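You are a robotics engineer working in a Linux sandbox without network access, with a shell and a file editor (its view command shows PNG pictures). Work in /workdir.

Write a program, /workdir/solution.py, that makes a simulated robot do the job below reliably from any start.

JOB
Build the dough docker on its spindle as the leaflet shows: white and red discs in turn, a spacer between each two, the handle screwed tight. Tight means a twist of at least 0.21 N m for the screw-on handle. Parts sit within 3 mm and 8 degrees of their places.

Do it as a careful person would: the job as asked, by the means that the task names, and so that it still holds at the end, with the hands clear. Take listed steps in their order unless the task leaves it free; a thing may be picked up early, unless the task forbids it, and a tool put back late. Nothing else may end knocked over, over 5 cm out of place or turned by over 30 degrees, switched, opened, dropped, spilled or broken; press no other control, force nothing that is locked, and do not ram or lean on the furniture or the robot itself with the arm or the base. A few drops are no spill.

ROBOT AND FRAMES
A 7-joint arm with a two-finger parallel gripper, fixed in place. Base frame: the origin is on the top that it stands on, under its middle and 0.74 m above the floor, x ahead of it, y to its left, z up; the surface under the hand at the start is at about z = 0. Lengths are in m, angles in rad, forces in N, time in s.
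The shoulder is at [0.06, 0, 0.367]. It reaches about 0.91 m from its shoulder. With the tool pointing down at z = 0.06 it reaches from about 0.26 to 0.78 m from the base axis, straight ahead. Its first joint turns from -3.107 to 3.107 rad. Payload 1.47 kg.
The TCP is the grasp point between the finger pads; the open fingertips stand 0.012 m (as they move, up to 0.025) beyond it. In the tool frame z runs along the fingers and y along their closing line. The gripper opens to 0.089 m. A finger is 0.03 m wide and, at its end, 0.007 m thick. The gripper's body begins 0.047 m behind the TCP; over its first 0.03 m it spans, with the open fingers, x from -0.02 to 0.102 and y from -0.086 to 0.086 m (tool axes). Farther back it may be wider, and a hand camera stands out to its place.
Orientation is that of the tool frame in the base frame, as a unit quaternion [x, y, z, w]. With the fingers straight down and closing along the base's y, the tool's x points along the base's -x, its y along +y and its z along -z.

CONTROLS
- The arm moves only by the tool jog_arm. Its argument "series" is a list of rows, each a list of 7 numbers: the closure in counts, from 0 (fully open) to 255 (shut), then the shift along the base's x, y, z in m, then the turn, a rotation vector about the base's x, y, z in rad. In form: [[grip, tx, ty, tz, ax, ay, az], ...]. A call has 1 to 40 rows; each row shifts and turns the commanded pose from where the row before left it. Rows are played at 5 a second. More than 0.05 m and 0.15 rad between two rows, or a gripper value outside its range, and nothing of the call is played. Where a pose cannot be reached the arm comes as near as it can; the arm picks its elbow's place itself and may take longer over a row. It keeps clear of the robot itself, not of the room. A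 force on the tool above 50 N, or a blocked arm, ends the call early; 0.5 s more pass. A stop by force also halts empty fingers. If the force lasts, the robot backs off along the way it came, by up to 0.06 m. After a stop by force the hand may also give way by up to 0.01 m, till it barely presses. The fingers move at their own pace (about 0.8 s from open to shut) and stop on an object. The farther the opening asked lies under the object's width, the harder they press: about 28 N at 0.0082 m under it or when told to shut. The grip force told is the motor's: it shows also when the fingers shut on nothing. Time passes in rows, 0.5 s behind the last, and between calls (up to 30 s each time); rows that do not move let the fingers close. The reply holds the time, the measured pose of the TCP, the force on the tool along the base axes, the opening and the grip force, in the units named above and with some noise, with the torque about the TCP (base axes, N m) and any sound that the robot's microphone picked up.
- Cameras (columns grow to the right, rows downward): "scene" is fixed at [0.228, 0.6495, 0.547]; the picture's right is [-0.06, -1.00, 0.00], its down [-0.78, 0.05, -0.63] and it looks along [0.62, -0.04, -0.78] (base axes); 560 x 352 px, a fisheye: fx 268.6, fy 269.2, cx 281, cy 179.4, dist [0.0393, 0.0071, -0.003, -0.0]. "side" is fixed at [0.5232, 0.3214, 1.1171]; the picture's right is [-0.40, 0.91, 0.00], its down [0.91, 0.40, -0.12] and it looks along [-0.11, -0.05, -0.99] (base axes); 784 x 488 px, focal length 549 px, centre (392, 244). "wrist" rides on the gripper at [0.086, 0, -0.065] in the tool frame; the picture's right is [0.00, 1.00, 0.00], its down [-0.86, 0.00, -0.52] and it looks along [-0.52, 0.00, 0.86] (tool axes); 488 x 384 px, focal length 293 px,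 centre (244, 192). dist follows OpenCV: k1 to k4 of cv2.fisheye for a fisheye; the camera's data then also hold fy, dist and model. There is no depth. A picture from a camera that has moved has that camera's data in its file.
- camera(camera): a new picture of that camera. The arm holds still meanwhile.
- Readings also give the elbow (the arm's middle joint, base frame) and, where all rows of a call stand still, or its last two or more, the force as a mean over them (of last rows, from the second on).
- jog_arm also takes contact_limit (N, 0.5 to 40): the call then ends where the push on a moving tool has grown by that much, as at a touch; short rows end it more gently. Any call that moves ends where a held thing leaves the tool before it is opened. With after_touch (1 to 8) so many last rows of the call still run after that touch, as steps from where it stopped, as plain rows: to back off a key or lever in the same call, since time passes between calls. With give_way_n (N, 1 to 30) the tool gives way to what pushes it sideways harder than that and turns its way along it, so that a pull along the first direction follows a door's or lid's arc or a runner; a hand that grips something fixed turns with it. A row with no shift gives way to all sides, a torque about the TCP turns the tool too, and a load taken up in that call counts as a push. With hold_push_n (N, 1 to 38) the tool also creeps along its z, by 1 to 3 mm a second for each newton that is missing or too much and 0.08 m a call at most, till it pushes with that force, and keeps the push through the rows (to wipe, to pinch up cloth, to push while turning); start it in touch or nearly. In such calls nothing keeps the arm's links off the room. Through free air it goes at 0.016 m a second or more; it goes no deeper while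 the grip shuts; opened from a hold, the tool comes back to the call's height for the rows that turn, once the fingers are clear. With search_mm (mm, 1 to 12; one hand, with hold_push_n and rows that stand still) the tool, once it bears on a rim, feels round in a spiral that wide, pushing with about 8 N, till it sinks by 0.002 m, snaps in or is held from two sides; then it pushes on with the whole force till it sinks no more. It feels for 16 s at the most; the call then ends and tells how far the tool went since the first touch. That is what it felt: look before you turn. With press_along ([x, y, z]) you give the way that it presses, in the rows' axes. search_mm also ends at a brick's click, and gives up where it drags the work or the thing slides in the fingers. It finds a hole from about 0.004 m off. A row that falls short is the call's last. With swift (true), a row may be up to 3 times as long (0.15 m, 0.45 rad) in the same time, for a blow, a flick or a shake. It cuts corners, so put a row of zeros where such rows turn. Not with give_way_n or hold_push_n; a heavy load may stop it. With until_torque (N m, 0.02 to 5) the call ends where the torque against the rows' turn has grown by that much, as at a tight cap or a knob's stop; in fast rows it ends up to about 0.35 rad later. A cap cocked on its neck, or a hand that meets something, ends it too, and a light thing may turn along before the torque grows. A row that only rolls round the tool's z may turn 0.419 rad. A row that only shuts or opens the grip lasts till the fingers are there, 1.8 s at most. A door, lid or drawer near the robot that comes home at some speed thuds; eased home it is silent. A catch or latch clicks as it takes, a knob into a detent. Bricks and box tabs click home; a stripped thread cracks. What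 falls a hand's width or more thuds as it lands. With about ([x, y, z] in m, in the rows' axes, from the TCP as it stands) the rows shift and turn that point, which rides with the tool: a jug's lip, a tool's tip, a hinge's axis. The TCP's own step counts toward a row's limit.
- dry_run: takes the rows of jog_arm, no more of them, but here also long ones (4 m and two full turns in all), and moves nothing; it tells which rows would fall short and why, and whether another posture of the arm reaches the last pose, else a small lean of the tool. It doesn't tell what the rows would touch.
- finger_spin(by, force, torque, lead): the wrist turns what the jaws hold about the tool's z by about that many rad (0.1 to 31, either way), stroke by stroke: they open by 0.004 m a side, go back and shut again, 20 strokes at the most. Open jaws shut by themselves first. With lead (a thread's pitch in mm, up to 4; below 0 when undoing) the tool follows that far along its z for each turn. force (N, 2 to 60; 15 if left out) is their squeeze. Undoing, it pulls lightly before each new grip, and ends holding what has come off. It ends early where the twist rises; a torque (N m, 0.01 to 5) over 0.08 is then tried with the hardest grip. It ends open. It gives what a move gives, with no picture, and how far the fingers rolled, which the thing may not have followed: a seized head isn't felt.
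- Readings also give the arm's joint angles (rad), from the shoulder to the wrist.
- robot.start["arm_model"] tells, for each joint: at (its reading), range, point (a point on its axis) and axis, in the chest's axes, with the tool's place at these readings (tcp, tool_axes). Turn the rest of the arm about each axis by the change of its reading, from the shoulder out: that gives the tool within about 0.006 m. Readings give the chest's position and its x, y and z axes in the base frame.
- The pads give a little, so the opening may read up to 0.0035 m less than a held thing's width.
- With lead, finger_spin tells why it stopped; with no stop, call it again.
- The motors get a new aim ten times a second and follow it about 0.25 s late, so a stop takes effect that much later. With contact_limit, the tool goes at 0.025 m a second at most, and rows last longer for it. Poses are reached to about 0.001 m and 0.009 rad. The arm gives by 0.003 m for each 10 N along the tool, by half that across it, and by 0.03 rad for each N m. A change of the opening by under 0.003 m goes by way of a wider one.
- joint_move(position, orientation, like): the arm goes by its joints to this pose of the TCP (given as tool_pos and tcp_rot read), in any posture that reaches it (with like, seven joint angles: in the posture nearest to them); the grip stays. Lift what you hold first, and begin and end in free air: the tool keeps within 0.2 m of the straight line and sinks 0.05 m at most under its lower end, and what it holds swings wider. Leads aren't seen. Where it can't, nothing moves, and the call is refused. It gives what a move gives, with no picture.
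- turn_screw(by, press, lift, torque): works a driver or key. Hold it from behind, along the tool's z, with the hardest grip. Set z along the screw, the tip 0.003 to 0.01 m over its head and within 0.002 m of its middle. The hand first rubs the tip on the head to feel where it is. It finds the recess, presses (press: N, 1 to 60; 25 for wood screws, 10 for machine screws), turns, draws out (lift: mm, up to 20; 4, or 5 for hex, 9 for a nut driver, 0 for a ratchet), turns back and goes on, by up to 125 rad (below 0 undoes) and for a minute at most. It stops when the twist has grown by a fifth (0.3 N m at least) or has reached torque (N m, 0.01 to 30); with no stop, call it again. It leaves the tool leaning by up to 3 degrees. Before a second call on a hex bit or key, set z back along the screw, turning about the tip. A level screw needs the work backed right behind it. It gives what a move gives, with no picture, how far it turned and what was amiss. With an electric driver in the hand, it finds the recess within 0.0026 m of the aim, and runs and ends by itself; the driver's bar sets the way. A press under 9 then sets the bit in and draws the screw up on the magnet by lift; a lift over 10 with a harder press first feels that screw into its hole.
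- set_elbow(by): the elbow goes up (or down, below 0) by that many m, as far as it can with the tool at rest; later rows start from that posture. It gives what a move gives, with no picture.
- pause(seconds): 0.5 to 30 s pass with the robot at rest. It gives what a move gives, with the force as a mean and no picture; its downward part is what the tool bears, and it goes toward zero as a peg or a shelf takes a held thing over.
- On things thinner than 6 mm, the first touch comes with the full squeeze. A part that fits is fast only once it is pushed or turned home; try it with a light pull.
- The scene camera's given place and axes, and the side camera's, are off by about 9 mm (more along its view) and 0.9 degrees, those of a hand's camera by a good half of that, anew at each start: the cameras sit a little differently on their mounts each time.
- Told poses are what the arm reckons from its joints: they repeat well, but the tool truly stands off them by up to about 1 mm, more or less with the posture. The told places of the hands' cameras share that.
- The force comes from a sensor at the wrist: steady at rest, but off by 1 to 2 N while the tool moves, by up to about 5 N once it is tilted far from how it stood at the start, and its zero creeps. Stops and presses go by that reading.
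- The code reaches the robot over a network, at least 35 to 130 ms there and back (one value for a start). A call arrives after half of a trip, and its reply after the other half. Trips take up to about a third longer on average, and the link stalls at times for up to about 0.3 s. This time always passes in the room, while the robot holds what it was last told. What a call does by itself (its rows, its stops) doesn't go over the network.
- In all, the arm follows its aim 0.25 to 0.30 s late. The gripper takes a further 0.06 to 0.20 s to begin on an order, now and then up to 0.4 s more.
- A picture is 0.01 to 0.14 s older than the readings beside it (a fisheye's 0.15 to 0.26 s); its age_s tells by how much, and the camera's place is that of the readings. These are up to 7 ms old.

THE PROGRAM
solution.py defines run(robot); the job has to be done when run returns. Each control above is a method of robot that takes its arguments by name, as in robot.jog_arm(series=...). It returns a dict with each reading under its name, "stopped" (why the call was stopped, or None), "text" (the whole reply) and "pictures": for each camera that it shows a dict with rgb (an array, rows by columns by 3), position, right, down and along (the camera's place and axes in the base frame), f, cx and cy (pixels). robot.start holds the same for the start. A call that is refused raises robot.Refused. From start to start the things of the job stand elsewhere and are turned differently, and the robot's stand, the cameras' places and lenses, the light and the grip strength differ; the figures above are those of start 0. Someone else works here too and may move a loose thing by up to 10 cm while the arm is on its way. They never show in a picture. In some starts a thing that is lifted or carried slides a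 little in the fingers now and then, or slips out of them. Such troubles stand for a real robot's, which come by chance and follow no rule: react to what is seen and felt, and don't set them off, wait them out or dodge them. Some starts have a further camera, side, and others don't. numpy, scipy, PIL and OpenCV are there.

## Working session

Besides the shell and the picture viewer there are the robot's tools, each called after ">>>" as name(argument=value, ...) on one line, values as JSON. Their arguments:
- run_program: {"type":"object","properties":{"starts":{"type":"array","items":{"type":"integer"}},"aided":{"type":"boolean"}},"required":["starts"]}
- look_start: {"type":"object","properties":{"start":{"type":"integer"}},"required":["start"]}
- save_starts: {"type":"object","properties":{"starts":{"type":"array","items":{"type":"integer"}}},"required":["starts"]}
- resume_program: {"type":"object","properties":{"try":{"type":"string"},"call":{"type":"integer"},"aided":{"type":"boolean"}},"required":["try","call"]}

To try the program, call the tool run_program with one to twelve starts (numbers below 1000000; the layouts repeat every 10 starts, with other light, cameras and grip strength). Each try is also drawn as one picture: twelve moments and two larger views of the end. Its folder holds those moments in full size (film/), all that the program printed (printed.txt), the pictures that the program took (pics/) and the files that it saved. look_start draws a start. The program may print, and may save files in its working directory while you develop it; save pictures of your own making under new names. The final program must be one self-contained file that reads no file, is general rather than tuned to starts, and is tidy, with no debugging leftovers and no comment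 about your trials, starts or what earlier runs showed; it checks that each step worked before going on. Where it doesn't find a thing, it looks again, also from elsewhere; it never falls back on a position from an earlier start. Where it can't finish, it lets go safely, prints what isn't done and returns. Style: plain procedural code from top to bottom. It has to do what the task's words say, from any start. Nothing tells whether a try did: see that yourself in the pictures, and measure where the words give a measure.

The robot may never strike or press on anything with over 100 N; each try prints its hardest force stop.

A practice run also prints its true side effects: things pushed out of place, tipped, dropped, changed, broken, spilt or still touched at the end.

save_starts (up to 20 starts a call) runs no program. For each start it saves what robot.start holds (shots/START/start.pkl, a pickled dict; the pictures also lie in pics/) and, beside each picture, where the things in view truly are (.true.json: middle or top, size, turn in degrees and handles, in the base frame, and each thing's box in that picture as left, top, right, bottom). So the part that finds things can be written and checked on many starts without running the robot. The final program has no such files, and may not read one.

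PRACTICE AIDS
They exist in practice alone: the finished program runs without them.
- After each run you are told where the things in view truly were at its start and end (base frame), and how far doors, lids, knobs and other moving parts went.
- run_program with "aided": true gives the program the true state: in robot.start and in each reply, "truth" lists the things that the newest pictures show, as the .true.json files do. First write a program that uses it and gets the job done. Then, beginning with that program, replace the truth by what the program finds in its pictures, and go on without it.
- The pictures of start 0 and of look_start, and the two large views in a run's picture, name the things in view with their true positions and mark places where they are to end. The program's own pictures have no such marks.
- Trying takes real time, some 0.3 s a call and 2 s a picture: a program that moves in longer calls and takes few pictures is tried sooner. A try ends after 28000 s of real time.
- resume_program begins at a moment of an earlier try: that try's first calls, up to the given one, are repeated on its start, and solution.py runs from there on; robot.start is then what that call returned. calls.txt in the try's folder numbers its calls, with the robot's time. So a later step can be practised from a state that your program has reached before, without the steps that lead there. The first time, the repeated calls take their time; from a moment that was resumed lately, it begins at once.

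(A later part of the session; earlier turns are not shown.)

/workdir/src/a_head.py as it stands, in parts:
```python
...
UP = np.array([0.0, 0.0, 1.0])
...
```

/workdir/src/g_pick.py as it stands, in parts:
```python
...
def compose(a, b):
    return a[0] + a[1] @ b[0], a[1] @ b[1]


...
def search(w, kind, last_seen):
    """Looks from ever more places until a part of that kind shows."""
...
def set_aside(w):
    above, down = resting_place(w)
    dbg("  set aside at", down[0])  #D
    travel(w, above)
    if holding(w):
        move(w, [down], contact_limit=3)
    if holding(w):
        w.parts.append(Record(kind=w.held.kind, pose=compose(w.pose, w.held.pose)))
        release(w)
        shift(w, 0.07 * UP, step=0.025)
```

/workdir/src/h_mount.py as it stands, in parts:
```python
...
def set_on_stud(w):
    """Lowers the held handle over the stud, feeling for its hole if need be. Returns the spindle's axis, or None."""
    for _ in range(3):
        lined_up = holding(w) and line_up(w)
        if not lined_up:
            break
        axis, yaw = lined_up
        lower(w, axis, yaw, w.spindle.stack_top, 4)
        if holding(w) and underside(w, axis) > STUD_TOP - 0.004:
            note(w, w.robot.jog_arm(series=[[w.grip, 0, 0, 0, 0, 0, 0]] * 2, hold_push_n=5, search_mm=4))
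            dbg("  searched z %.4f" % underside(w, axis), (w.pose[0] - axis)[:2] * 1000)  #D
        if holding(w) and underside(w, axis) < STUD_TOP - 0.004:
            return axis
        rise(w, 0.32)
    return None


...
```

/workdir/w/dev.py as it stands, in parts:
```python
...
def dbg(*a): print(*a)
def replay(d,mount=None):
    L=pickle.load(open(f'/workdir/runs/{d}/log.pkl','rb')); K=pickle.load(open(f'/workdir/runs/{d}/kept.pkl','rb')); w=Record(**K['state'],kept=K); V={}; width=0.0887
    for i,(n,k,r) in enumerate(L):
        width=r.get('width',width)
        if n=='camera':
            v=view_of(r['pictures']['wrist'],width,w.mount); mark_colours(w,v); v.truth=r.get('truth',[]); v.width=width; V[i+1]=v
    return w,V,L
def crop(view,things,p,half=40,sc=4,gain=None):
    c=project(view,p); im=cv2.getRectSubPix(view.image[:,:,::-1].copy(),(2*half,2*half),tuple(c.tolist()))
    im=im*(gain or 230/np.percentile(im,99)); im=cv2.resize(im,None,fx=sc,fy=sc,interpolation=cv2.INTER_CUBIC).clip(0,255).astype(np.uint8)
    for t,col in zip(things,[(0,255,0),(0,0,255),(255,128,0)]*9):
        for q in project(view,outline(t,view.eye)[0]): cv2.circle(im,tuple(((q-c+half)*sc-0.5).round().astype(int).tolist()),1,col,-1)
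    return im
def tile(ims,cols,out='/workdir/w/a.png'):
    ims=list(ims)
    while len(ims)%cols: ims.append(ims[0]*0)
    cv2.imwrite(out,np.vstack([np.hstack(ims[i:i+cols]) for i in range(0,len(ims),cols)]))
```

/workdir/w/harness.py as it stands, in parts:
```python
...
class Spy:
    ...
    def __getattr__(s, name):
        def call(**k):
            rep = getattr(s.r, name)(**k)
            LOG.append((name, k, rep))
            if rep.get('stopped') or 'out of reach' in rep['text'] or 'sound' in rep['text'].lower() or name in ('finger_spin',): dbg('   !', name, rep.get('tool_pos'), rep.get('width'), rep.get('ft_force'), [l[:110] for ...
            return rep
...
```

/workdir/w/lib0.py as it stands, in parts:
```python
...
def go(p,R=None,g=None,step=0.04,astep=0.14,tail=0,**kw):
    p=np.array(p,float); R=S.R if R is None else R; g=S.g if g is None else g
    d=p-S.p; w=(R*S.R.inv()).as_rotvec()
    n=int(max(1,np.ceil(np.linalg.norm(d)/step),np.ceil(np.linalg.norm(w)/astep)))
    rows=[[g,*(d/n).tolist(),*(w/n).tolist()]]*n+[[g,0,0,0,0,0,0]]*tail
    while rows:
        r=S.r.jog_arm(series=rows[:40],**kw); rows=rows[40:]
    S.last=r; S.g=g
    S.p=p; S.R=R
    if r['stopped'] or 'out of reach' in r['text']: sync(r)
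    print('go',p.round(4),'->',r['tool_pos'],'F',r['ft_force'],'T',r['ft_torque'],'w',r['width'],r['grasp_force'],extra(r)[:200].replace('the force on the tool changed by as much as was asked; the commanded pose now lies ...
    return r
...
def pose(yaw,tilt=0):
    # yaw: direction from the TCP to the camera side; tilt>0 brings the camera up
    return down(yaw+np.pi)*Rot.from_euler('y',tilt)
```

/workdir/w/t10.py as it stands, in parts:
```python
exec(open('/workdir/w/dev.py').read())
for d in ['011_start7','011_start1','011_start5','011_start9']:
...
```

>>> run_program(starts=[11,12,14,15,19,10], aided=true)

```text
start 11: the program ran to its end; ended at 549 s after 246 calls; force stops 0; side effects: none; picture: runs/013_start11/film.png
truly, at the start (base frame, m): pin disc middle [0.36, -0.349, 0.006], turned 155.0 degrees; spacer ring middle [0.186, -0.24, 0.005], turned 168.0 degrees; pin disc middle [0.331, -0.494, 0.006], turned 137.0 degrees; spacer ring middle [0.159, -0.149, 0.005], turned 114.0 degrees; pin disc middle [0.28, -0.604, 0.006], turned 152.0 degrees; spacer ring middle [0.245, -0.159, 0.005], turned 106.0 degrees; pin disc middle [0.484, -0.479, 0.006], turned -148.0 degrees; spacer ring middle [0.085, -0.335, 0.005], turned 153.0 degrees; pin disc middle [0.374, -0.576, 0.006], turned -120.0 degrees; spacer ring middle [0.0, -0.267, 0.005], turned 160.0 degrees; pin disc middle [0.389, -0.733, 0.006], turned -81.0 degrees; screw-on handle middle [-0.002, -0.363, 0.039], turned 168.0 degrees; docker spindle middle [0.212, -0.396, 0.12], turned 135.0 degrees
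truly, at the end (base frame, m): pin disc middle [0.212, -0.395, 0.139], turned -135.0 degrees; spacer ring middle [0.212, -0.395, 0.106], turned 166.0 degrees; pin disc middle [0.212, -0.395, 0.161], turned 45.0 degrees; spacer ring middle [0.212, -0.395, 0.194], turned -46.0 degrees; pin disc middle [0.212, -0.396, 0.183], turned 135.0 degrees; spacer ring middle [0.211, -0.395, 0.172], turned 151.0 degrees; pin disc middle [0.212, -0.395, 0.117], turned -135.0 degrees; spacer ring middle [0.212, -0.396, 0.15], turned -67.0 degrees; pin disc middle [0.212, -0.396, 0.095], turned -135.0 degrees; spacer ring middle [0.212, -0.395, 0.128], turned -129.0 degrees; pin disc middle [0.212, -0.396, 0.205], turned -45.0 degrees; screw-on handle middle [0.212, -0.396, 0.249], turned 175.0 degrees; docker spindle middle [0.212, -0.396, 0.12], turned 135.0 degrees; granite holder middle [0.212, -0.396, 0.028], turned 135.0 degrees; leaflet middle [-0.067, -0.54, 0.133], turned 137.0 degrees
Done: all discs and spacers are on the spindle and the handle is tight.
calls 246 real s 1276 clock 549.2

start 12: the program ran to its end; ended at 794 s after 361 calls; force stops 0; side effects: none; picture: runs/013_start12/film.png
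truly, at the start (base frame, m): pin disc middle [0.4, -0.381, 0.006], turned 150.0 degrees; spacer ring middle [0.286, -0.304, 0.005], turned 148.0 degrees; pin disc middle [0.281, -0.544, 0.006], turned 153.0 degrees; spacer ring middle [0.175, -0.179, 0.005], turned 113.0 degrees; pin disc middle [0.326, -0.627, 0.006], turned 161.0 degrees; spacer ring middle [-0.028, -0.238, 0.005], turned 140.0 degrees; pin disc middle [0.353, -0.479, 0.006], turned 171.0 degrees; spacer ring middle [0.164, -0.257, 0.005], turned 112.0 degrees; pin disc middle [0.521, -0.514, 0.006], turned -172.0 degrees; spacer ring middle [0.011, -0.322, 0.005], turned 167.0 degrees; pin disc middle [0.338, -0.757, 0.006], turned -98.0 degrees; screw-on handle middle [-0.085, -0.31, 0.039], turned 103.0 degrees; docker spindle middle [0.212, -0.396, 0.12], turned 135.0 degrees; granite holder middle [0.212, -0.396, 0.028], turned 135.0 degrees; leaflet middle [-0.02, -0.606, 0.133], turned 126.0 degrees
truly, at the end (base frame, m): pin disc middle [0.212, -0.396, 0.095], turned 136.0 degrees; spacer ring middle [0.212, -0.396, 0.172], turned 65.0 degrees; pin disc middle [0.212, -0.396, 0.117], turned 135.0 degrees; spacer ring middle [0.212, -0.395, 0.194], turned 90.0 degrees; pin disc middle [0.212, -0.396, 0.139], turned 135.0 degrees; spacer ring middle [0.212, -0.395, 0.106], turned 178.0 degrees; pin disc middle [0.212, -0.396, 0.161], turned 45.0 degrees; spacer ring middle [0.212, -0.396, 0.15], turned 86.0 degrees; pin disc middle [0.212, -0.396, 0.183], turned 135.0 degrees; spacer ring middle [0.212, -0.396, 0.128], turned -120.0 degrees; pin disc middle [0.212, -0.396, 0.205], turned -45.0 degrees; screw-on handle middle [0.212, -0.396, 0.249], turned 93.0 degrees; docker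 spindle middle [0.212, -0.396, 0.12], turned 135.0 degrees; granite holder middle [0.212, -0.396, 0.028], turned 135.0 degrees; leaflet middle [-0.02, -0.606, 0.133], turned 126.0 degrees
Done: all discs and spacers are on the spindle and the handle is tight.
calls 361 real s 2008 clock 793.4

start 14: the program ran to its end; ended at 530 s after 219 calls; force stops 0; side effects: none; picture: runs/013_start14/film.png
truly, at the start (base frame, m): pin disc middle [0.377, 0.367, 0.006], turned 128.0 degrees; spacer ring middle [0.37, 0.479, 0.005], turned 94.0 degrees; pin disc middle [0.24, 0.283, 0.006], turned 128.0 degrees; spacer ring middle [0.265, 0.585, 0.005], turned 102.0 degrees; pin disc middle [0.185, 0.179, 0.006], turned 124.0 degrees; spacer ring middle [0.253, 0.671, 0.005], turned 73.0 degrees; pin disc middle [0.372, 0.178, 0.006], turned -175.0 degrees; spacer ring middle [0.161, 0.554, 0.005], turned 130.0 degrees; pin disc middle [0.287, 0.087, 0.006], turned -163.0 degrees; spacer ring middle [0.182, 0.645, 0.005], turned 114.0 degrees; pin disc middle [0.178, 0.053, 0.006], turned -146.0 degrees; screw-on handle middle [0.07, 0.689, 0.039], turned 80.0 degrees; docker spindle middle [0.22, 0.42, 0.12], turned 90.0 degrees; granite holder middle [0.22, 0.42, 0.028], turned 90.0 degrees
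truly, at the end (base frame, m): pin disc middle [0.22, 0.42, 0.139], turned 178.0 degrees; spacer ring middle [0.22, 0.42, 0.172], turned 146.0 degrees; pin disc middle [0.22, 0.42, 0.117], turned -2.0 degrees; spacer ring middle [0.221, 0.42, 0.194], turned 100.0 degrees; pin disc middle [0.22, 0.42, 0.183], turned 178.0 degrees; spacer ring middle [0.22, 0.419, 0.15], turned 37.0 degrees; pin disc middle [0.22, 0.42, 0.161], turned 178.0 degrees; spacer ring middle [0.22, 0.419, 0.106], turned 124.0 degrees; pin disc middle [0.22, 0.42, 0.095], turned -91.0 degrees; spacer ring middle [0.22, 0.419, 0.128], turned 133.0 degrees; pin disc middle [0.22, 0.42, 0.205], turned -92.0 degrees; screw-on handle middle [0.22, 0.42, 0.249], turned 25.0 degrees; docker spindle middle [0.22, 0.42, 0.12], turned 89.0 degrees; granite holder middle [0.22, 0.42, 0.028], turned 90.0 degrees; leaflet middle [-0.051, 0.443, 0.133], turned 81.0 degrees
Done: all discs and spacers are on the spindle and the handle is tight.
calls 219 real s 1306 clock 530.0

start 15: the program ran to its end; ended at 439 s after 295 calls; force stops 0; side effects: none; picture: runs/013_start15/film.png
truly, at the start (base frame, m): pin disc middle [0.346, 0.296, 0.006], turned 83.0 degrees; spacer ring middle [0.279, 0.561, 0.005], turned 72.0 degrees; pin disc middle [0.215, 0.277, 0.006], turned 80.0 degrees; spacer ring middle [0.385, 0.595, 0.005], turned 105.0 degrees; pin disc middle [0.163, 0.176, 0.006], turned 130.0 degrees; spacer ring middle [0.316, 0.642, 0.005], turned 112.0 degrees; pin disc middle [0.321, 0.171, 0.006], turned 137.0 degrees; spacer ring middle [0.192, 0.577, 0.005], turned 85.0 degrees; pin disc middle [0.285, 0.043, 0.006], turned 169.0 degrees; spacer ring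 middle [0.231, 0.665, 0.005], turned 107.0 degrees; pin disc middle [0.164, 0.083, 0.006], turned -180.0 degrees; screw-on handle middle [0.285, 0.757, 0.039], turned 90.0 degrees; docker spindle middle [0.22, 0.42, 0.12], turned 90.0 degrees; leaflet middle [-0.053, 0.429, 0.133], turned 104.0 degrees; granite holder middle [0.22, 0.42, 0.028], turned 90.0 degrees
truly, at the end (base frame, m): pin disc middle [0.22, 0.42, 0.095], turned -90.0 degrees; spacer ring middle [0.22, 0.42, 0.106], turned 135.0 degrees; pin disc middle [0.22, 0.42, 0.117], turned 90.0 degrees; spacer ring middle [0.22, 0.42, 0.193], turned 105.0 degrees; pin disc middle [0.22, 0.42, 0.182], turned 90.0 degrees; spacer ring middle [0.219, 0.419, 0.149], turned 136.0 degrees; pin disc middle [0.22, 0.419, 0.16], turned -180.0 degrees; spacer ring middle [0.219, 0.419, 0.128], turned -44.0 degrees; pin disc middle [0.219, 0.42, 0.139], turned -180.0 degrees; spacer ring middle [0.219, 0.42, 0.171], turned 129.0 degrees; pin disc middle [0.219, 0.42, 0.204], turned -90.0 degrees; screw-on handle middle [0.285, 0.757, 0.039], turned 90.0 degrees; docker spindle middle [0.22, 0.42, 0.12], turned 90.0 degrees
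Not done: a handle couldn't be picked up. Still to go on: handle.
calls 295 real s 805 clock 438.5

start 19: the program ran to its end; ended at 575 s after 251 calls; force stops 0; side effects: none; picture: runs/013_start19/film.png
truly, at the start (base frame, m): pin disc middle [0.288, 0.27, 0.006], turned 97.0 degrees; spacer ring middle [0.4, 0.495, 0.005], turned 56.0 degrees; pin disc middle [0.123, 0.27, 0.006], turned 114.0 degrees; spacer ring middle [0.348, 0.625, 0.005], turned 94.0 degrees; pin disc middle [0.175, 0.175, 0.006], turned 136.0 degrees; spacer ring middle [0.345, 0.723, 0.005], turned 101.0 degrees; pin disc middle [0.387, 0.188, 0.006], turned -168.0 degrees; spacer ring middle [0.098, 0.436, 0.005], turned 87.0 degrees; pin disc middle [0.271, 0.113, 0.006], turned 153.0 degrees; spacer ring middle [0.219, 0.586, 0.005], turned 96.0 degrees; pin disc middle [0.155, 0.084, 0.006], turned -177.0 degrees; screw-on handle middle [0.18, 0.709, 0.039], turned 117.0 degrees; docker spindle middle [0.22, 0.42, 0.12], turned 90.0 degrees; leaflet middle [-0.052, 0.471, 0.133], turned 89.0 degrees; granite holder middle [0.22, 0.42, 0.028], turned 90.0 degrees
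truly, at the end (base frame, m): pin disc middle [0.219, 0.42, 0.095], turned 89.0 degrees; spacer ring middle [0.22, 0.42, 0.15], turned 100.0 degrees; pin disc middle [0.22, 0.42, 0.161], turned 180.0 degrees; spacer ring middle [0.219, 0.42, 0.106], turned 135.0 degrees; pin disc middle [0.22, 0.42, 0.183], turned 179.0 degrees; spacer ring middle [0.22, 0.42, 0.194], turned 122.0 degrees; pin disc middle [0.219, 0.42, 0.117], turned 179.0 degrees; spacer ring middle [0.22, 0.421, 0.172], turned 176.0 degrees; pin disc middle [0.22, 0.42, 0.139], turned -90.0 degrees; spacer ring middle [0.22, 0.42, 0.128], turned 135.0 degrees; pin disc middle [0.22, 0.42, 0.205], turned -91.0 degrees; screw-on handle middle [0.22, 0.42, 0.249], turned 33.0 degrees; docker spindle middle [0.22, 0.42, 0.12], turned 89.0 degrees; granite holder middle [0.22, 0.42, 0.028], turned 90.0 degrees; leaflet middle [-0.052, 0.471, 0.133], turned 89.0 degrees
Done: all discs and spacers are on the spindle and the handle is tight.
calls 251 real s 1391 clock 575.4

start 10: the program ran to its end; ended at 612 s after 285 calls; force stops 1, the hardest at 50 N; side effects: none; picture: runs/013_start10/film.png
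truly, at the start (base frame, m): pin disc middle [0.312, 0.36, 0.006], turned -101.0 degrees; spacer ring middle [0.213, 0.181, 0.005], turned -119.0 degrees; pin disc middle [0.506, 0.317, 0.006], turned -117.0 degrees; spacer ring middle [0.165, 0.123, 0.005], turned -118.0 degrees; pin disc middle [0.621, 0.335, 0.006], turned -93.0 degrees; spacer ring middle [0.262, 0.125, 0.005], turned -102.0 degrees; pin disc middle [0.484, 0.432, 0.006], turned -72.0 degrees; spacer ring middle [0.318, 0.09, 0.005], turned -153.0 degrees; pin disc middle [0.567, 0.526, 0.006], turned -49.0 degrees; spacer ring middle [0.37, -0.019, 0.005], turned -158.0 degrees; pin disc middle [0.7, 0.42, 0.006], turned -9.0 degrees; screw-on handle middle [0.274, -0.107, 0.039], turned -102.0 degrees; docker spindle middle [0.396, 0.212, 0.12], turned -135.0 degrees; granite holder middle [0.396, 0.212, 0.028], turned -135.0 degrees; leaflet middle [0.657, 0.131, 0.133], turned -132.0 degrees
truly, at the end (base frame, m): pin disc middle [0.395, 0.212, 0.139], turned -45.0 degrees; spacer ring middle [0.395, 0.212, 0.15], turned -120.0 degrees; pin disc middle [0.396, 0.212, 0.161], turned -45.0 degrees; spacer ring middle [0.395, 0.213, 0.194], turned -28.0 degrees; pin disc middle [0.396, 0.212, 0.095], turned -137.0 degrees; spacer ring middle [0.395, 0.212, 0.172], turned -83.0 degrees; pin disc middle [0.395, 0.212, 0.117], turned 135.0 degrees; spacer ring middle [0.395, 0.212, 0.106], turned -116.0 degrees; pin disc middle [0.396, 0.212, 0.183], turned -46.0 degrees; spacer ring middle [0.395, 0.212, 0.128], turned -90.0 degrees; pin disc middle [0.396, 0.212, 0.205], turned 44.0 degrees; screw-on handle middle [0.396, 0.212, 0.249], turned -86.0 degrees; docker spindle middle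 [0.396, 0.212, 0.12], turned -135.0 degrees; granite holder middle [0.396, 0.212, 0.028], turned -135.0 degrees; leaflet middle [0.657, 0.131, 0.133], turned -132.0 degrees
Done: all discs and spacers are on the spindle and the handle is tight.
calls 285 real s 1521 clock 612.2
```

```bash
cd /workdir && cat > w/odd.sh <<'E'
#!/bin/bash
# odd.sh run : only the unusual lines
cd /workdir/runs/$1; python - <<'P'
import re
for l in open('dbg.txt'):
    l=l.rstrip(); show=False
    if any(k in l for k in ('LOST','GONE','set aside','gap','searched','sound','blocked','out of reach')): show=True
    if ' ! ' in l and 'changed by as much' not in l and 'finger_spin' not in l and 'first touch' not in l: show=True
    m=re.search(r'score ([\d.]+)',l)
    if m and 'wide' not in l and float(m.group(1))<0.47: show=True
    m=re.search(r'tilt (\S+) room (\S+)',l)
    if m and (abs(float(m.group(1)))>0.3 or float(m.group(2))<0.008): show=True
    m=re.search(r'down z (\S+) of (\S+)',l)
    if m and float(m.group(1))-float(m.group(2))>0.004: show=True
    m=re.search(r'wide \[(.*?)\] \[(.*?)\]',l)
    if m and (max(abs(float(x)) for x in m.group(1).split())>2 or max(abs(float(x)) for x in m.group(2).split())>4): show=True
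    if show: print(re.sub(r'\s+',' ',re.sub(r'(\.\d{3})\d+',r'\1',l))[:210])
P
E
chmod +x w/odd.sh; for s in 10 12; do echo == $s; w/odd.sh 013_start$s; done; echo == 15; tail -32 runs/013_start15/dbg.txt | cut -c1-170
```

```text
== 10
[46] down z 0.206 of 0.158 off [0.621 0.531] [-0.1, 0.2, 0.3] 0.031
[50] down z 0.205 of 0.158 off [0.324 0.334] [-0.2, 0.2, -0.2] 0.031
[54] down z 0.198 of 0.158 off [ 0.717 -0.070] [0.3, 0.5, -1.5] 0.031
[58] down z 0.198 of 0.158 off [0.124 0.929] [0.0, 0.4, -1.0] 0.031
[62] down z 0.197 of 0.158 off [ 0.018 -0.465] [0.0, 0.7, -1.0] 0.031
[66] down z 0.205 of 0.158 off [-0.370 0.135] [-0.1, -0.2, -1.8] 0.031
[70] down z 0.197 of 0.158 off [ 0.816 -0.076] [0.1, 0.7, -1.8] 0.031
[75] held [0.170 0.014 0.024 ] [ 0. -0. 0.] score 0.18 share 0.84
[75] wide [ 0.495 -0.083 -1.004] [ -1.2 -15.7 -0.6] score 0.72 share 0.84
[108] down z 0.206 of 0.158 off [0.736 0.547] [-0.1, 0.3, 0.5] 0.031
[112] down z 0.206 of 0.158 off [0.347 0.142] [-0.4, 0.1, 1.5] 0.031
[146] down z 0.206 of 0.156 off [1.170 0.731] [-0.4, 0.6, 0.2] 0.031
[150] down z 0.205 of 0.156 off [-0.503 -0.085] [-0.6, 0.6, 0.3] 0.031
[181] wide [-2.596 -0.275 1.350] [-0.2 -1.4 0. ] score 0.75 share 0.83
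[184] down z 0.206 of 0.165 off [0.923 0.214] [-0.3, 0.5, 0.0] 0.030
[188] down z 0.205 of 0.165 off [0.502 0.620] [-0.4, 0.3, 0.9] 0.030
[192] down z 0.194 of 0.165 off [-0.055 0.108] [-0.1, 1.1, -2.1] 0.030
[196] down z 0.191 of 0.165 off [-0.270 0.134] [-0.2, 0.9, -1.6] 0.030
[219] pick spacer [0.165 0.122 0.003] twist -0.79 tilt -0.36 room 0.013 cost 0.40
[224] ! jog_arm [0.163, 0.122, 0.028] 0.031 [-0.2, 0.8, 0.1] ['stops so far: 1, the hardest at 50 N', 'stopped in row 2: the force on the tool passed its limit at 50 N (the readings are from after the stop); th
[242] spindle [ 0.041 -0.559 -0.034] [ 0. -0.01 -0.03] score 0.46 share 1.00
[258] set aside at [ 0.350 -0.135 0.058]
[274] down z 0.219 of 0.210 off [0.196 0.180] [-0.7, 0.5, 0.8] 0.026
[285] gap 0.001
== 12
[29] held [-0.188 -0.016 -0.045] [-0. 0. -0.1] score 0.21 share 0.95
[29] wide [ 0.130 -0.154 0.142] [-0.6 10. 2.3] score 0.32 share 0.95
[29] set aside at [-0.191 -0.339 0.021]
[73] held [-0.39 0.126 -0.119] [-0. 0. 0.9] score 0.20 share 0.96
[73] wide [ 1.329 0.116 -2.988] [ 1. 1.5 -0.4] score 0.31 share 0.92
[73] set aside at [ 0.282 -0.577 0.018]
[119] ! jog_arm [0.375, -0.487, 0.269] 0.0 [-1.3, -1.2, 0.1] ['heard: thud', 'stopped in row 10: the held thing left the tool; the commanded pose is now the measured one']
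[120] LOST white [ 0.379 -0.485 0.268]
[123] stack [-0.551 -0.381 -2.598] score 0.35 share 1.00
[132] held [ 0.134 -0.044 0.032] [-0. -0. -0.2] score 0.22 share 0.96
[132] wide [ 1.748 -0.037 0.431] [-0.9 12.6 0.7] score 0.32 share 0.95
[132] set aside at [ 0.049 -0.321 0.022]
[146] held [-1.108 0.284 -0.35 ] [ 0. -0. 0.] score 0.42 share 0.95
[194] down z 0.206 of 0.165 off [ 0.560 -0.413] [0.3, 0.3, -0.1] 0.031
[198] down z 0.201 of 0.165 off [-0.126 -0.166] [0.5, 0.1, -1.8] 0.031
[202] down z 0.201 of 0.165 off [ 0.146 -0.260] [0.3, -0.4, -1.4] 0.031
[206] down z 0.202 of 0.165 off [ 0.008 -0.328] [0.3, 0.3, 1.9] 0.031
[210] down z 0.201 of 0.165 off [ 0.312 -0.198 ] [0.3, -0.4, -1.8] 0.031
[214] down z 0.201 of 0.165 off [-0.013 0.080] [0.0, 0.6, 2.3] 0.031
[218] down z 0.201 of 0.165 off [ 0.033 -0.507] [0.5, -0.6, 0.8] 0.031
[223] held [-0.043 -0.095 -0.019 ] [-0. 0. -0.] score 0.22 share 0.84
[223] wide [-5.961 0.091 6.552] [ -0.6 -21.1 -0.4] score 0.46 share 0.88
[226] down z 0.197 of 0.165 off [ 0.509 -0.579] [0.8, -0.3, 1.3] 0.031
[230] down z 0.197 of 0.165 off [0.733 0.073] [0.7, 0.1, -0.2] 0.031
[234] down z 0.195 of 0.165 off [-0.113 -0.931] [1.1, -0.2, 0.3] 0.030
[238] down z 0.193 of 0.165 off [-0.141 0.502] [1.1, 0.2, 1.4] 0.030
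[242] down z 0.193 of 0.165 off [ 0.259 -0.961] [0.6, -0.2, 0.4] 0.030
[246] down z 0.192 of 0.165 off [ 0.153 -0.075] [0.7, 0.0, 0.8] 0.030
[250] down z 0.192 of 0.165 off [ 0.459 -0.585] [0.9, -0.5, 1.5] 0.030
[253] set aside at [ 0.049 -0.315 0.031]
[306] pick red [ 0.340 -0.758 0.005] twist 0.30 tilt 0.70 room 0.004 cost 1.31
[312] set aside at [ 0.262 -0.604 0.025]
[342] down z 0.228 of 0.210 off [-0.084 -0.632] [-0.4, 0.4, 0.3] 0.026
[344] searched z 0.228 [ 1.377 -1.875]
[349] down z 0.227 of 0.210 off [-0.237 0.001] [0.0, 0.1, -0.8] 0.026
[351] searched z 0.219 [ 1.709 -0.613]
[361] gap 0.000
== 15
[226]   at grip: off [-0.2974 -0.1052 -0.2593] [-0.2, 0.1, -0.1]
[227]   closed 0.0565 [-0.8, 0.0, 2.7]
[230]   held [-1.3598  0.0311 -0.4062] [ 0.  -0.   0.1] score 0.60 share 0.96
[230]   wide [-1.1321 -0.0493 -0.8103] [0.2 0.  0.3] score 0.69 share 0.96
[230]   spindle [-0.464  -0.6062 -0.0614] [ 0.08 -0.18  0.  ] score 0.68 share 0.96
[232]   down z 0.2120 of 0.2122 off [-0.4912  0.0189] [-0.1, 0.2, -0.1] 0.0565
[233]   down z 0.1981 of 0.1975 off [ 0.0088 -0.6811] [-0.1, 0.0, 0.6] 0.0565
[236]   stack [-0.1642 -0.9631 -1.8755] score 0.76 share 1.00
[237] pick handle [0.2883 0.7535 0.0387] twist 0.40 tilt 0.45 room 0.037 cost 0.76
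[239]   GONE
[242] pick handle [0.2855 0.7579 0.0387] twist 0.29 tilt 0.45 room 0.037 cost 0.76
[244]   GONE
[247] pick handle [0.2858 0.758  0.0387] twist 0.29 tilt 0.45 room 0.037 cost 0.76
[249]   GONE
[252] pick handle [0.2857 0.7582 0.0385] twist 0.30 tilt 0.45 room 0.036 cost 0.76
[254]   GONE
[257] pick handle [0.2858 0.7581 0.0385] twist 0.30 tilt 0.45 room 0.036 cost 0.76
[259]   GONE
[262] pick handle [0.2858 0.7581 0.0385] twist 0.29 tilt 0.45 room 0.036 cost 0.76
[264]   GONE
[267] pick handle [0.2855 0.7579 0.0387] twist 0.30 tilt 0.45 room 0.037 cost 0.76
[269]   GONE
[272] pick handle [0.2858 0.7579 0.0386] twist 0.30 tilt 0.45 room 0.037 cost 0.76
[274]   GONE
[277] pick handle [0.2855 0.7579 0.0385] twist 0.30 tilt 0.45 room 0.036 cost 0.76
[279]   GONE
[282] pick handle [0.2857 0.7584 0.0385] twist 0.28 tilt 0.45 room 0.036 cost 0.76
[284]   GONE
[287] pick handle [0.2856 0.7581 0.0386] twist 0.29 tilt 0.45 room 0.036 cost 0.76
[289]   GONE
[292] pick handle [0.2855 0.7578 0.0387] twist 0.30 tilt 0.45 room 0.037 cost 0.76
[294]   GONE
```

```bash
cd /workdir && cat > w/t11.py <<'E'
exec(open('/workdir/w/dev.py').read())
ims=[]
w,V,L=replay('013_start12')
for i in (29,73,132,146):
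    v=V[i]; h=w.kept['held_%d'%i]; g=Record(kind=h.kind,pose=compose(v.tool,h.pose)); ims.append(crop(v,[g],g.pose[0],100,2))
w,V,L=replay('013_start10')
for i in (43,105,143,181):
    v=V[i]; h=w.kept['held_%d'%i]; g=Record(kind=h.kind,pose=compose(v.tool,h.pose)); s=Record(**vars(w.spindle)); s.stack_top=0.1
    ims.append(crop(v,[g,s],g.pose[0]-0.012*UP,100,2))
tile(ims,4)
E
python w/t11.py; grep -E 'held|wide|spindle' runs/013_start10/dbg.txt | cut -c1-130 | head -40
```

```text
[19] spindle [ 0.3965  0.2125 -0.0009] 44.9299228484334 leaflet [0.5847 0.1967 5.5478]
[28]   held [-0.6077 -0.2981 -0.1999] [-0.  -0.1  0.2] score 0.51 share 0.96
[28]   wide [-1.0704 -0.2812  0.0697] [-0.5 -1.4 -0. ] score 0.66 share 0.96
[28]   spindle [-0.5156 -0.0481  0.1756] [-0.06 -0.05  0.07] score 0.64 share 0.99
[43]   held [-0.7258 -0.2004 -0.2029] [-0.  -0.1  0. ] score 0.58 share 0.83
[43]   wide [-1.4084 -0.2046  0.2395] [-0.1 -1.4 -0. ] score 0.72 share 0.86
[43]   spindle [ 0.1185 -0.3207  0.1074] [ 0.03 -0.03 -0.  ] score 0.61 share 1.00
[75]   held [0.1707 0.0145 0.024 ] [ 0. -0.  0.] score 0.18 share 0.84
[75]   wide [ 0.4957 -0.0832 -1.0049] [ -1.2 -15.7  -0.6] score 0.72 share 0.84
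[75]   spindle [-0.1069 -0.4391  0.117 ] [ 0.04 -0.03 -0.02] score 0.54 share 1.00
[90]   held [-0.7658 -0.2137 -0.2017] [-0.   0.  -0.1] score 0.65 share 0.96
[90]   wide [-1.1963 -0.2359  0.0766] [-0.1 -0.1 -0. ] score 0.68 share 0.96
[90]   spindle [0.7705 0.6784 0.0826] [-0.09  0.16  0.05] score 0.67 share 0.98
[105]   held [-0.5462 -0.2457 -0.1442] [-0.  -0.1  0. ] score 0.65 share 0.83
[105]   wide [-1.7947 -0.2187  0.9027] [-0.2 -1.6 -0. ] score 0.78 share 0.84
[105]   spindle [ 0.2161 -0.2045  0.0621] [ 0.03 -0.03 -0.05] score 0.60 share 1.00
[128]   held [-0.5255 -0.2748 -0.1636] [-0.   0.  -0.3] score 0.60 share 0.96
[128]   wide [-0.4444 -0.2612 -0.3227] [-0.1  0.2 -0.5] score 0.62 share 0.96
[128]   spindle [ 0.1917 -0.5466  0.1476] [ 0.03 -0.08 -0.04] score 0.55 share 1.00
[143]   held [-0.9309 -0.2166 -0.2428] [-0. -0.  0.] score 0.59 share 0.83
[143]   wide [-1.8219 -0.1884  0.4084] [ 0.  -1.4 -0. ] score 0.76 share 0.83
[143]   spindle [ 0.1598 -0.6709  0.097 ] [ 0.02 -0.03  0.31] score 0.49 share 0.92
[166]   held [-0.5878 -0.3057 -0.1753] [-0.  -0.  -0.2] score 0.61 share 0.96
[166]   wide [-1.1143 -0.2909  0.1634] [-0.  -0.7 -0.1] score 0.66 share 0.96
[166]   spindle [ 0.0156 -0.7105  0.0843] [ 0.05 -0.07 -0.06] score 0.53 share 0.97
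[181]   held [-0.7872 -0.2895 -0.1894] [-0. -0.  0.] score 0.59 share 0.82
[181]   wide [-2.5964 -0.2752  1.3507] [-0.2 -1.4  0. ] score 0.75 share 0.83
[181]   spindle [-0.0735 -0.9031  0.1101] [ 0.03 -0.08  0.25] score 0.54 share 0.90
[212]   held [-0.5467 -0.2909 -0.1211] [-0.   0.  -0.3] score 0.56 share 0.96
[212]   wide [-1.447  -0.2928  0.5179] [-0.2 -0.2 -0.4] score 0.61 share 0.97
[212]   spindle [ 0.2683 -0.725   0.0876] [ 0.05  0.02 -0.01] score 0.60 share 1.00
[227]   held [-0.6577 -0.0984 -0.1409] [-0. -0.  0.] score 0.54 share 0.84
[227]   wide [-1.661  -0.1697  0.8599] [-0.  -1.3  0. ] score 0.67 share 0.84
[227]   spindle [ 0.2944 -1.5517  0.0432] [ 0.03 -0.04  1.42] score 0.47 share 0.71
[242]   held [-0.9097 -0.2617 -0.2297] [-0.   0.  -0.2] score 0.72 share 0.97
[242]   wide [-1.6875 -0.2456  0.3013] [-0.2 -0.4 -0.2] score 0.76 share 0.97
[242]   spindle [ 0.041  -0.5592 -0.0344] [ 0.   -0.01 -0.03] score 0.46 share 1.00
[272]   held [-0.0892 -0.3232 -0.049 ] [ 0.   0.1 -0.2] score 0.49 share 0.43
[272]   spindle [ 0.4331 -0.2794 -0.0609] [0.02 0.07 0.02] score 0.66 share 1.00
```

View /workdir/w/a.png

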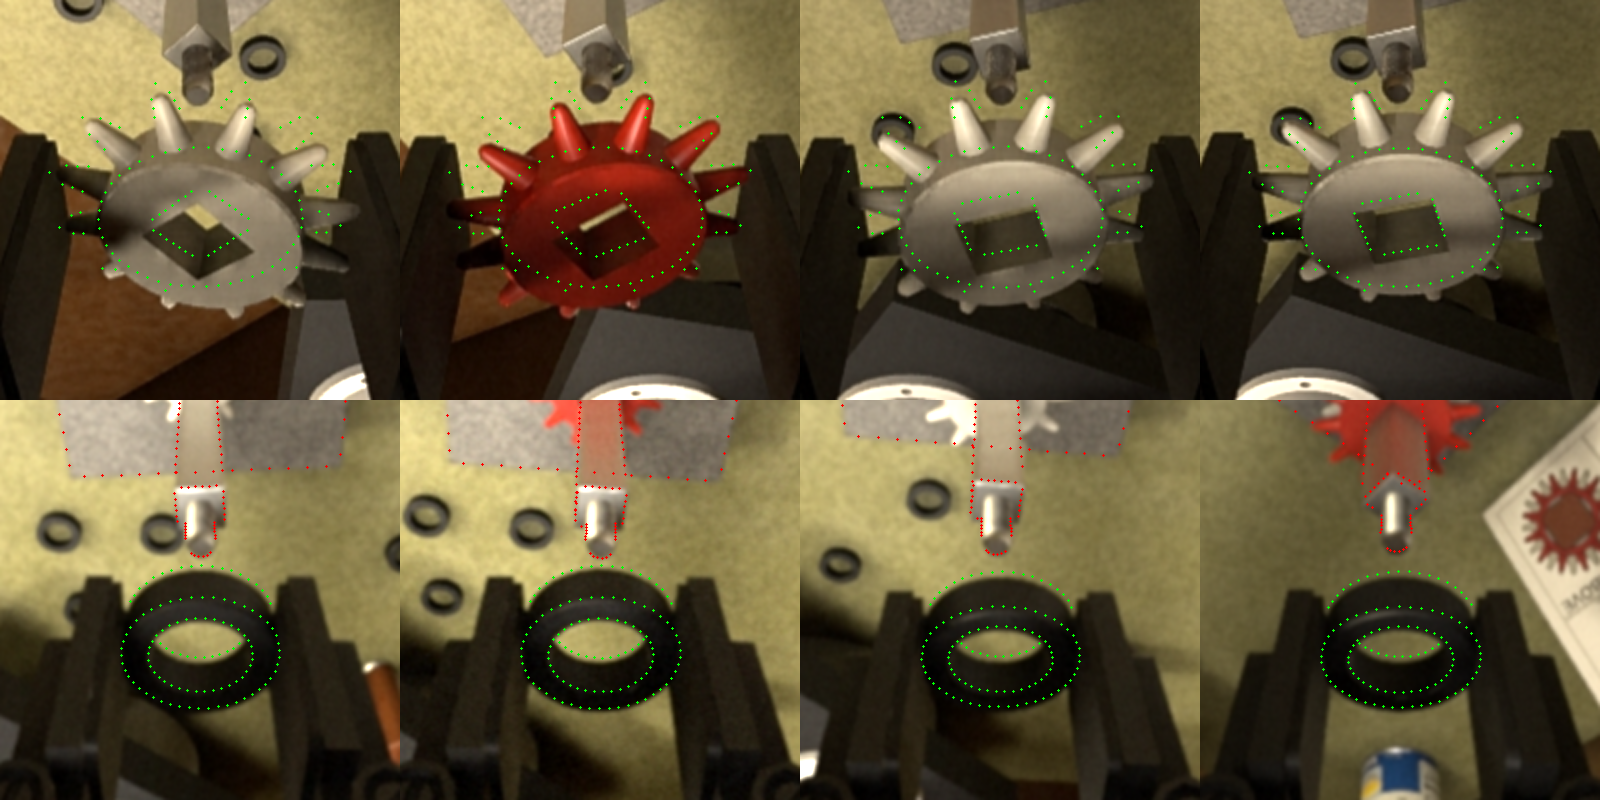

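```bash
cd /workdir && python - <<'E'
exec(open('/workdir/w/dev.py').read())
w,V,L=replay('013_start10')
for i in range(219,227):
    n,k,r=L[i]; print(i+1,n,len(k.get('series',[])),np.round(k.get('series',[[0]])[0],4),r.get('tool_pos'),r.get('width'),r.get('ft_force'),[(x['centre']) for x in r.get('truth',[]) if 'spacer' in x['name'] and x['centre'][0]<0.2])
print(L[223][2]['text'][-420:])
import re
A=[]
for s in (10,11,12,14,15,19):
    ls=[l for l in open(f'/workdir/runs/013_start{s}/dbg.txt') if 'down z' in l]
    P=[(float(m[1]),float(m[2]),*map(float,m[3].split())) for m in (re.search(r'down z (\S+) of (\S+) off \[(.*?)\]',l) for l in ls)]
    for a,b in zip(P,P[1:]):
        if abs(a[1]-0.2122)<1e-4 and b[0]-b[1]<0.004 and b[1]<0.2: A.append([*a[2:],*b[2:]])
    W=np.array([[float(x) for x in m[1].split()] for m in (re.search(r'wide \[(.*?)\]',l) for l in open(f'/workdir/runs/013_start{s}/dbg.txt')) if m])
    print(s,'wide median',np.median(W,0),'mad',np.median(abs(W-np.median(W,0)),0), [l.strip()[:90] for l in open(f'/workdir/runs/013_start{s}/dbg.txt') if 'mount' in l][-1])
A=np.array(A); print(len(A),A.std(0),np.corrcoef(A.T).round(2)[:2,2:])
E
for s in 11 14 19 15; do echo == $s; w/odd.sh 013_start$s | grep -v -E 'GONE|pick handle'; done
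```

```text
220 jog_arm 15 [118.      -0.022   -0.0053  -0.002   -0.0017   0.0505  -0.0946] [0.1928, 0.1238, 0.1072] 0.0476 [-0.3, 0.5, 0.1] [[0.165, 0.123, 0.005]]
221 camera 0 [0] None None None [[0.165, 0.123, 0.005]]
222 jog_arm 2 [118.      -0.0041   0.001   -0.0095   0.0003  -0.0001   0.0073] [0.1894, 0.1253, 0.0975] 0.0476 [-0.3, 0.8, 0.3] [[0.165, 0.123, 0.005]]
223 jog_arm 3 [118.      -0.0132  -0.0011  -0.0351  -0.0001  -0.       0.    ] [0.1626, 0.1228, 0.0275] 0.0476 [-0.2, 0.5, 0.1] [[0.165, 0.123, 0.005]]
224 jog_arm 3 [255   0   0   0   0   0   0] [0.163, 0.1228, 0.0289] 0.0319 [-0.2, 0.8, 0.1] [[0.165, 0.122, 0.005]]
225 jog_arm 7 [255.      0.      0.      0.004   0.      0.      0.   ] [0.1935, 0.1255, 0.1083] 0.0319 [-0.2, 0.8, -0.2] [[0.196, 0.126, 0.085]]
226 jog_arm 21 [255.       0.       0.       0.0382  -0.      -0.       0.    ] [0.3966, 0.2105, 0.2845] 0.0319 [-0.1, 0.6, 0.1] []
227 camera 0 [0] None None None []
, 0.318, -0.37, 2.913, 1.15, 0.417, -0.318]
elbow: [0.1159, 0.1282, 0.63]
joints allow a turn about the tool's z of: [0.524, -0.349]
chest position: [-0.0001, -0.0, 0.367]
chest axes: [[1.0, 0.0, 0.0], [0.0, 1.0, 0.0], [0.0, 0.0, 1.0]]
stops so far: 1, the hardest at 50 N
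stopped in row 2: the force on the tool passed its limit at 50 N (the readings are from after the stop); the commanded pose is now the measured one
10 wide median [-1.4277 -0.2408  0.2704] mad [0.3354 0.0383 0.2241] [19] mount [-2.4161 -3.1745 -3.2678 -5.424   0.3027 -4.9644] sightings 36 misfit [0.1185 0
11 wide median [-0.9127 -0.1492  0.1914] mad [0.2171 0.0169 0.525 ] [23] mount [0.9742 1.6576 0.037  4.1454 1.9278 6.3261] sightings 40 misfit [0.1278 0.45  ]
12 wide median [-0.3008  0.3605 -0.5553] mad [0.4456 0.0368 0.4394] [20] mount [-1.4257 -2.9427  1.0638 -0.6676 -0.1042  4.0212] sightings 38 misfit [0.1191 0
14 wide median [-0.9107  0.206  -0.8023] mad [0.4988 0.0192 0.5101] [20] mount [-4.0277  1.5366 -3.7068  1.0065 -5.1984  4.0733] sightings 35 misfit [0.0611 0
15 wide median [-1.2744 -0.0723 -0.7576] mad [0.5519 0.019  0.4781] [19] mount [-2.7294  4.9786  2.3473  9.9277  2.5677 -1.7388] sightings 30 misfit [0.0797 0
19 wide median [-0.4333 -0.2383 -0.6637] mad [0.2818 0.0181 0.3559] [20] mount [ 1.9928  0.2998  5.9468 -1.1625  3.6503 -4.7589] sightings 33 misfit [0.1157 0
66 [0.3344 0.3483 0.3482 0.3557] [[0.23 0.05]
 [0.05 0.04]]
== 11
[103] held [-0.745 -0.147 -0.222] [-0. -0. -0.2] score 0.45 share 0.96
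[121] down z 0.206 of 0.158 off [ 0.975 -0.762] [-0.4, 0.3, 0.0] 0.030
[125] down z 0.205 of 0.158 off [-0.202 0.027] [-0.2, 0.5, 0.1] 0.030
[159] down z 0.207 of 0.165 off [ 0.391 -1.048] [-0.4, 0.5, 0.8] 0.031
[198] pick red [ 0.389 -0.732 0.005] twist -0.01 tilt 0.55 room 0.016 cost 0.85
[204] set aside at [ 0.312 -0.587 0.025]
[235] down z 0.219 of 0.210 off [ 0.06 -0.453] [-0.5, 0.4, 0.6] 0.026
[246] gap 0.000
== 14
[29] held [-0.392 0.197 -0.122] [-0. 0. 1.] score 0.27 share 0.96
[29] wide [-0.411 0.241 -2.041] [ 2.5 -0.1 -0.4] score 0.72 share 0.96
[119] held [-1.172 0.229 -0.348] [ 0. -0. -0.3] score 0.37 share 0.96
[171] pick red [0.178 0.053 0.005] twist -0.10 tilt -0.36 room 0.016 cost 0.66
[177] set aside at [0.353 0.125 0.023]
[206] held [-0.231 0.002 -0.065] [ 0. -0. -0.1] score 0.46 share 0.53
[208] down z 0.219 of 0.210 off [-0.177 1.060] [0.3, 0.6, 0.6] 0.026
[219] gap 0.000
== 19
[156] pick spacer [0.346 0.723 0.004] twist 0.00 tilt 0.36 room 0.019 cost 0.36
[171] pick red [0.155 0.083 0.005] twist -0.91 tilt -0.55 room 0.007 cost 1.08
[177] set aside at [0.344 0.148 0.024 ]
[214] set aside at [0.166 0.630 0.058]
[236] held [ 0.319 -0.221 0.028] [ 0. 0.1 -0. ] score 0.44 share 0.43
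[238] down z 0.228 of 0.210 off [0.522 0.103] [0.6, -1.2, 0.9] 0.026
[240] searched z 0.219 [-0.863 1.909]
[251] gap 0.001
== 15
[28] held [-0.647 -0.104 -0.231] [-0. -0.1 -0.2] score 0.45 share 0.96
[73] held [-0.804 0.304 -0.178] [-0. 0. 0.] score 0.16 share 0.85
[88] held [-0.870 -0.386 -0.210] [ 0. 0. -0.1] score 0.28 share 0.95
[103] held [ 0.107 -0.132 0.024] [ 0. -0. -0.] score 0.18 share 0.84
[103] wide [ 3.484 -0.181 -5.8 ] [ -0.3 -12.9 -0.1] score 0.46 share 0.83
[106] down z 0.202 of 0.162 off [ 0.008 -0.175] [0.3, -0.1, -1.1] 0.030
[110] down z 0.203 of 0.162 off [0.668 0.587] [0.4, -0.1, -1.3] 0.030
[114] down z 0.209 of 0.162 off [-0.450 -0.437] [-0.3, 0.6, 0.7] 0.030
[118] down z 0.210 of 0.162 off [0.370 0.266] [-0.1, 0.2, 0.6] 0.030
[122] down z 0.202 of 0.162 off [-0.055 0.086] [0.2, -0.2, -1.8] 0.030
[126] down z 0.203 of 0.162 off [0.023 0.245] [0.2, 0.2, -1.4] 0.030
[130] down z 0.209 of 0.162 off [0.593 0.602] [-0.2, 0.2, 1.5] 0.030
[135] wide [-5.446 0.149 2.618] [ 0.3 11.6 0. ] score 0.73 share 0.83
[150] held [-0.894 -0.019 -0.229] [ 0.1 0. -0.8] score 0.30 share 0.96
[165] wide [-2.054 -0.070 0.435] [-0.2 -1.4 -0. ] score 0.76 share 0.85
[168] down z 0.207 of 0.165 off [0.742 0.938] [-0.1, -0.4, 1.3] 0.030
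[172] down z 0.206 of 0.165 off [ 0.210 -0.267 ] [0.1, -0.2, 0.0] 0.030
[180] pick white [0.162 0.175 0.005] twist -1.13 tilt -0.20 room 0.007 cost 0.42
[188] held [-0.973 -0.036 -0.221] [ 0. 0.1 -0.1] score 0.37 share 0.96
[210] pick red [0.164 0.082 0.004] twist -0.40 tilt -0.55 room 0.012 cost 0.91
[216] set aside at [0.331 0.172 0.024]
```

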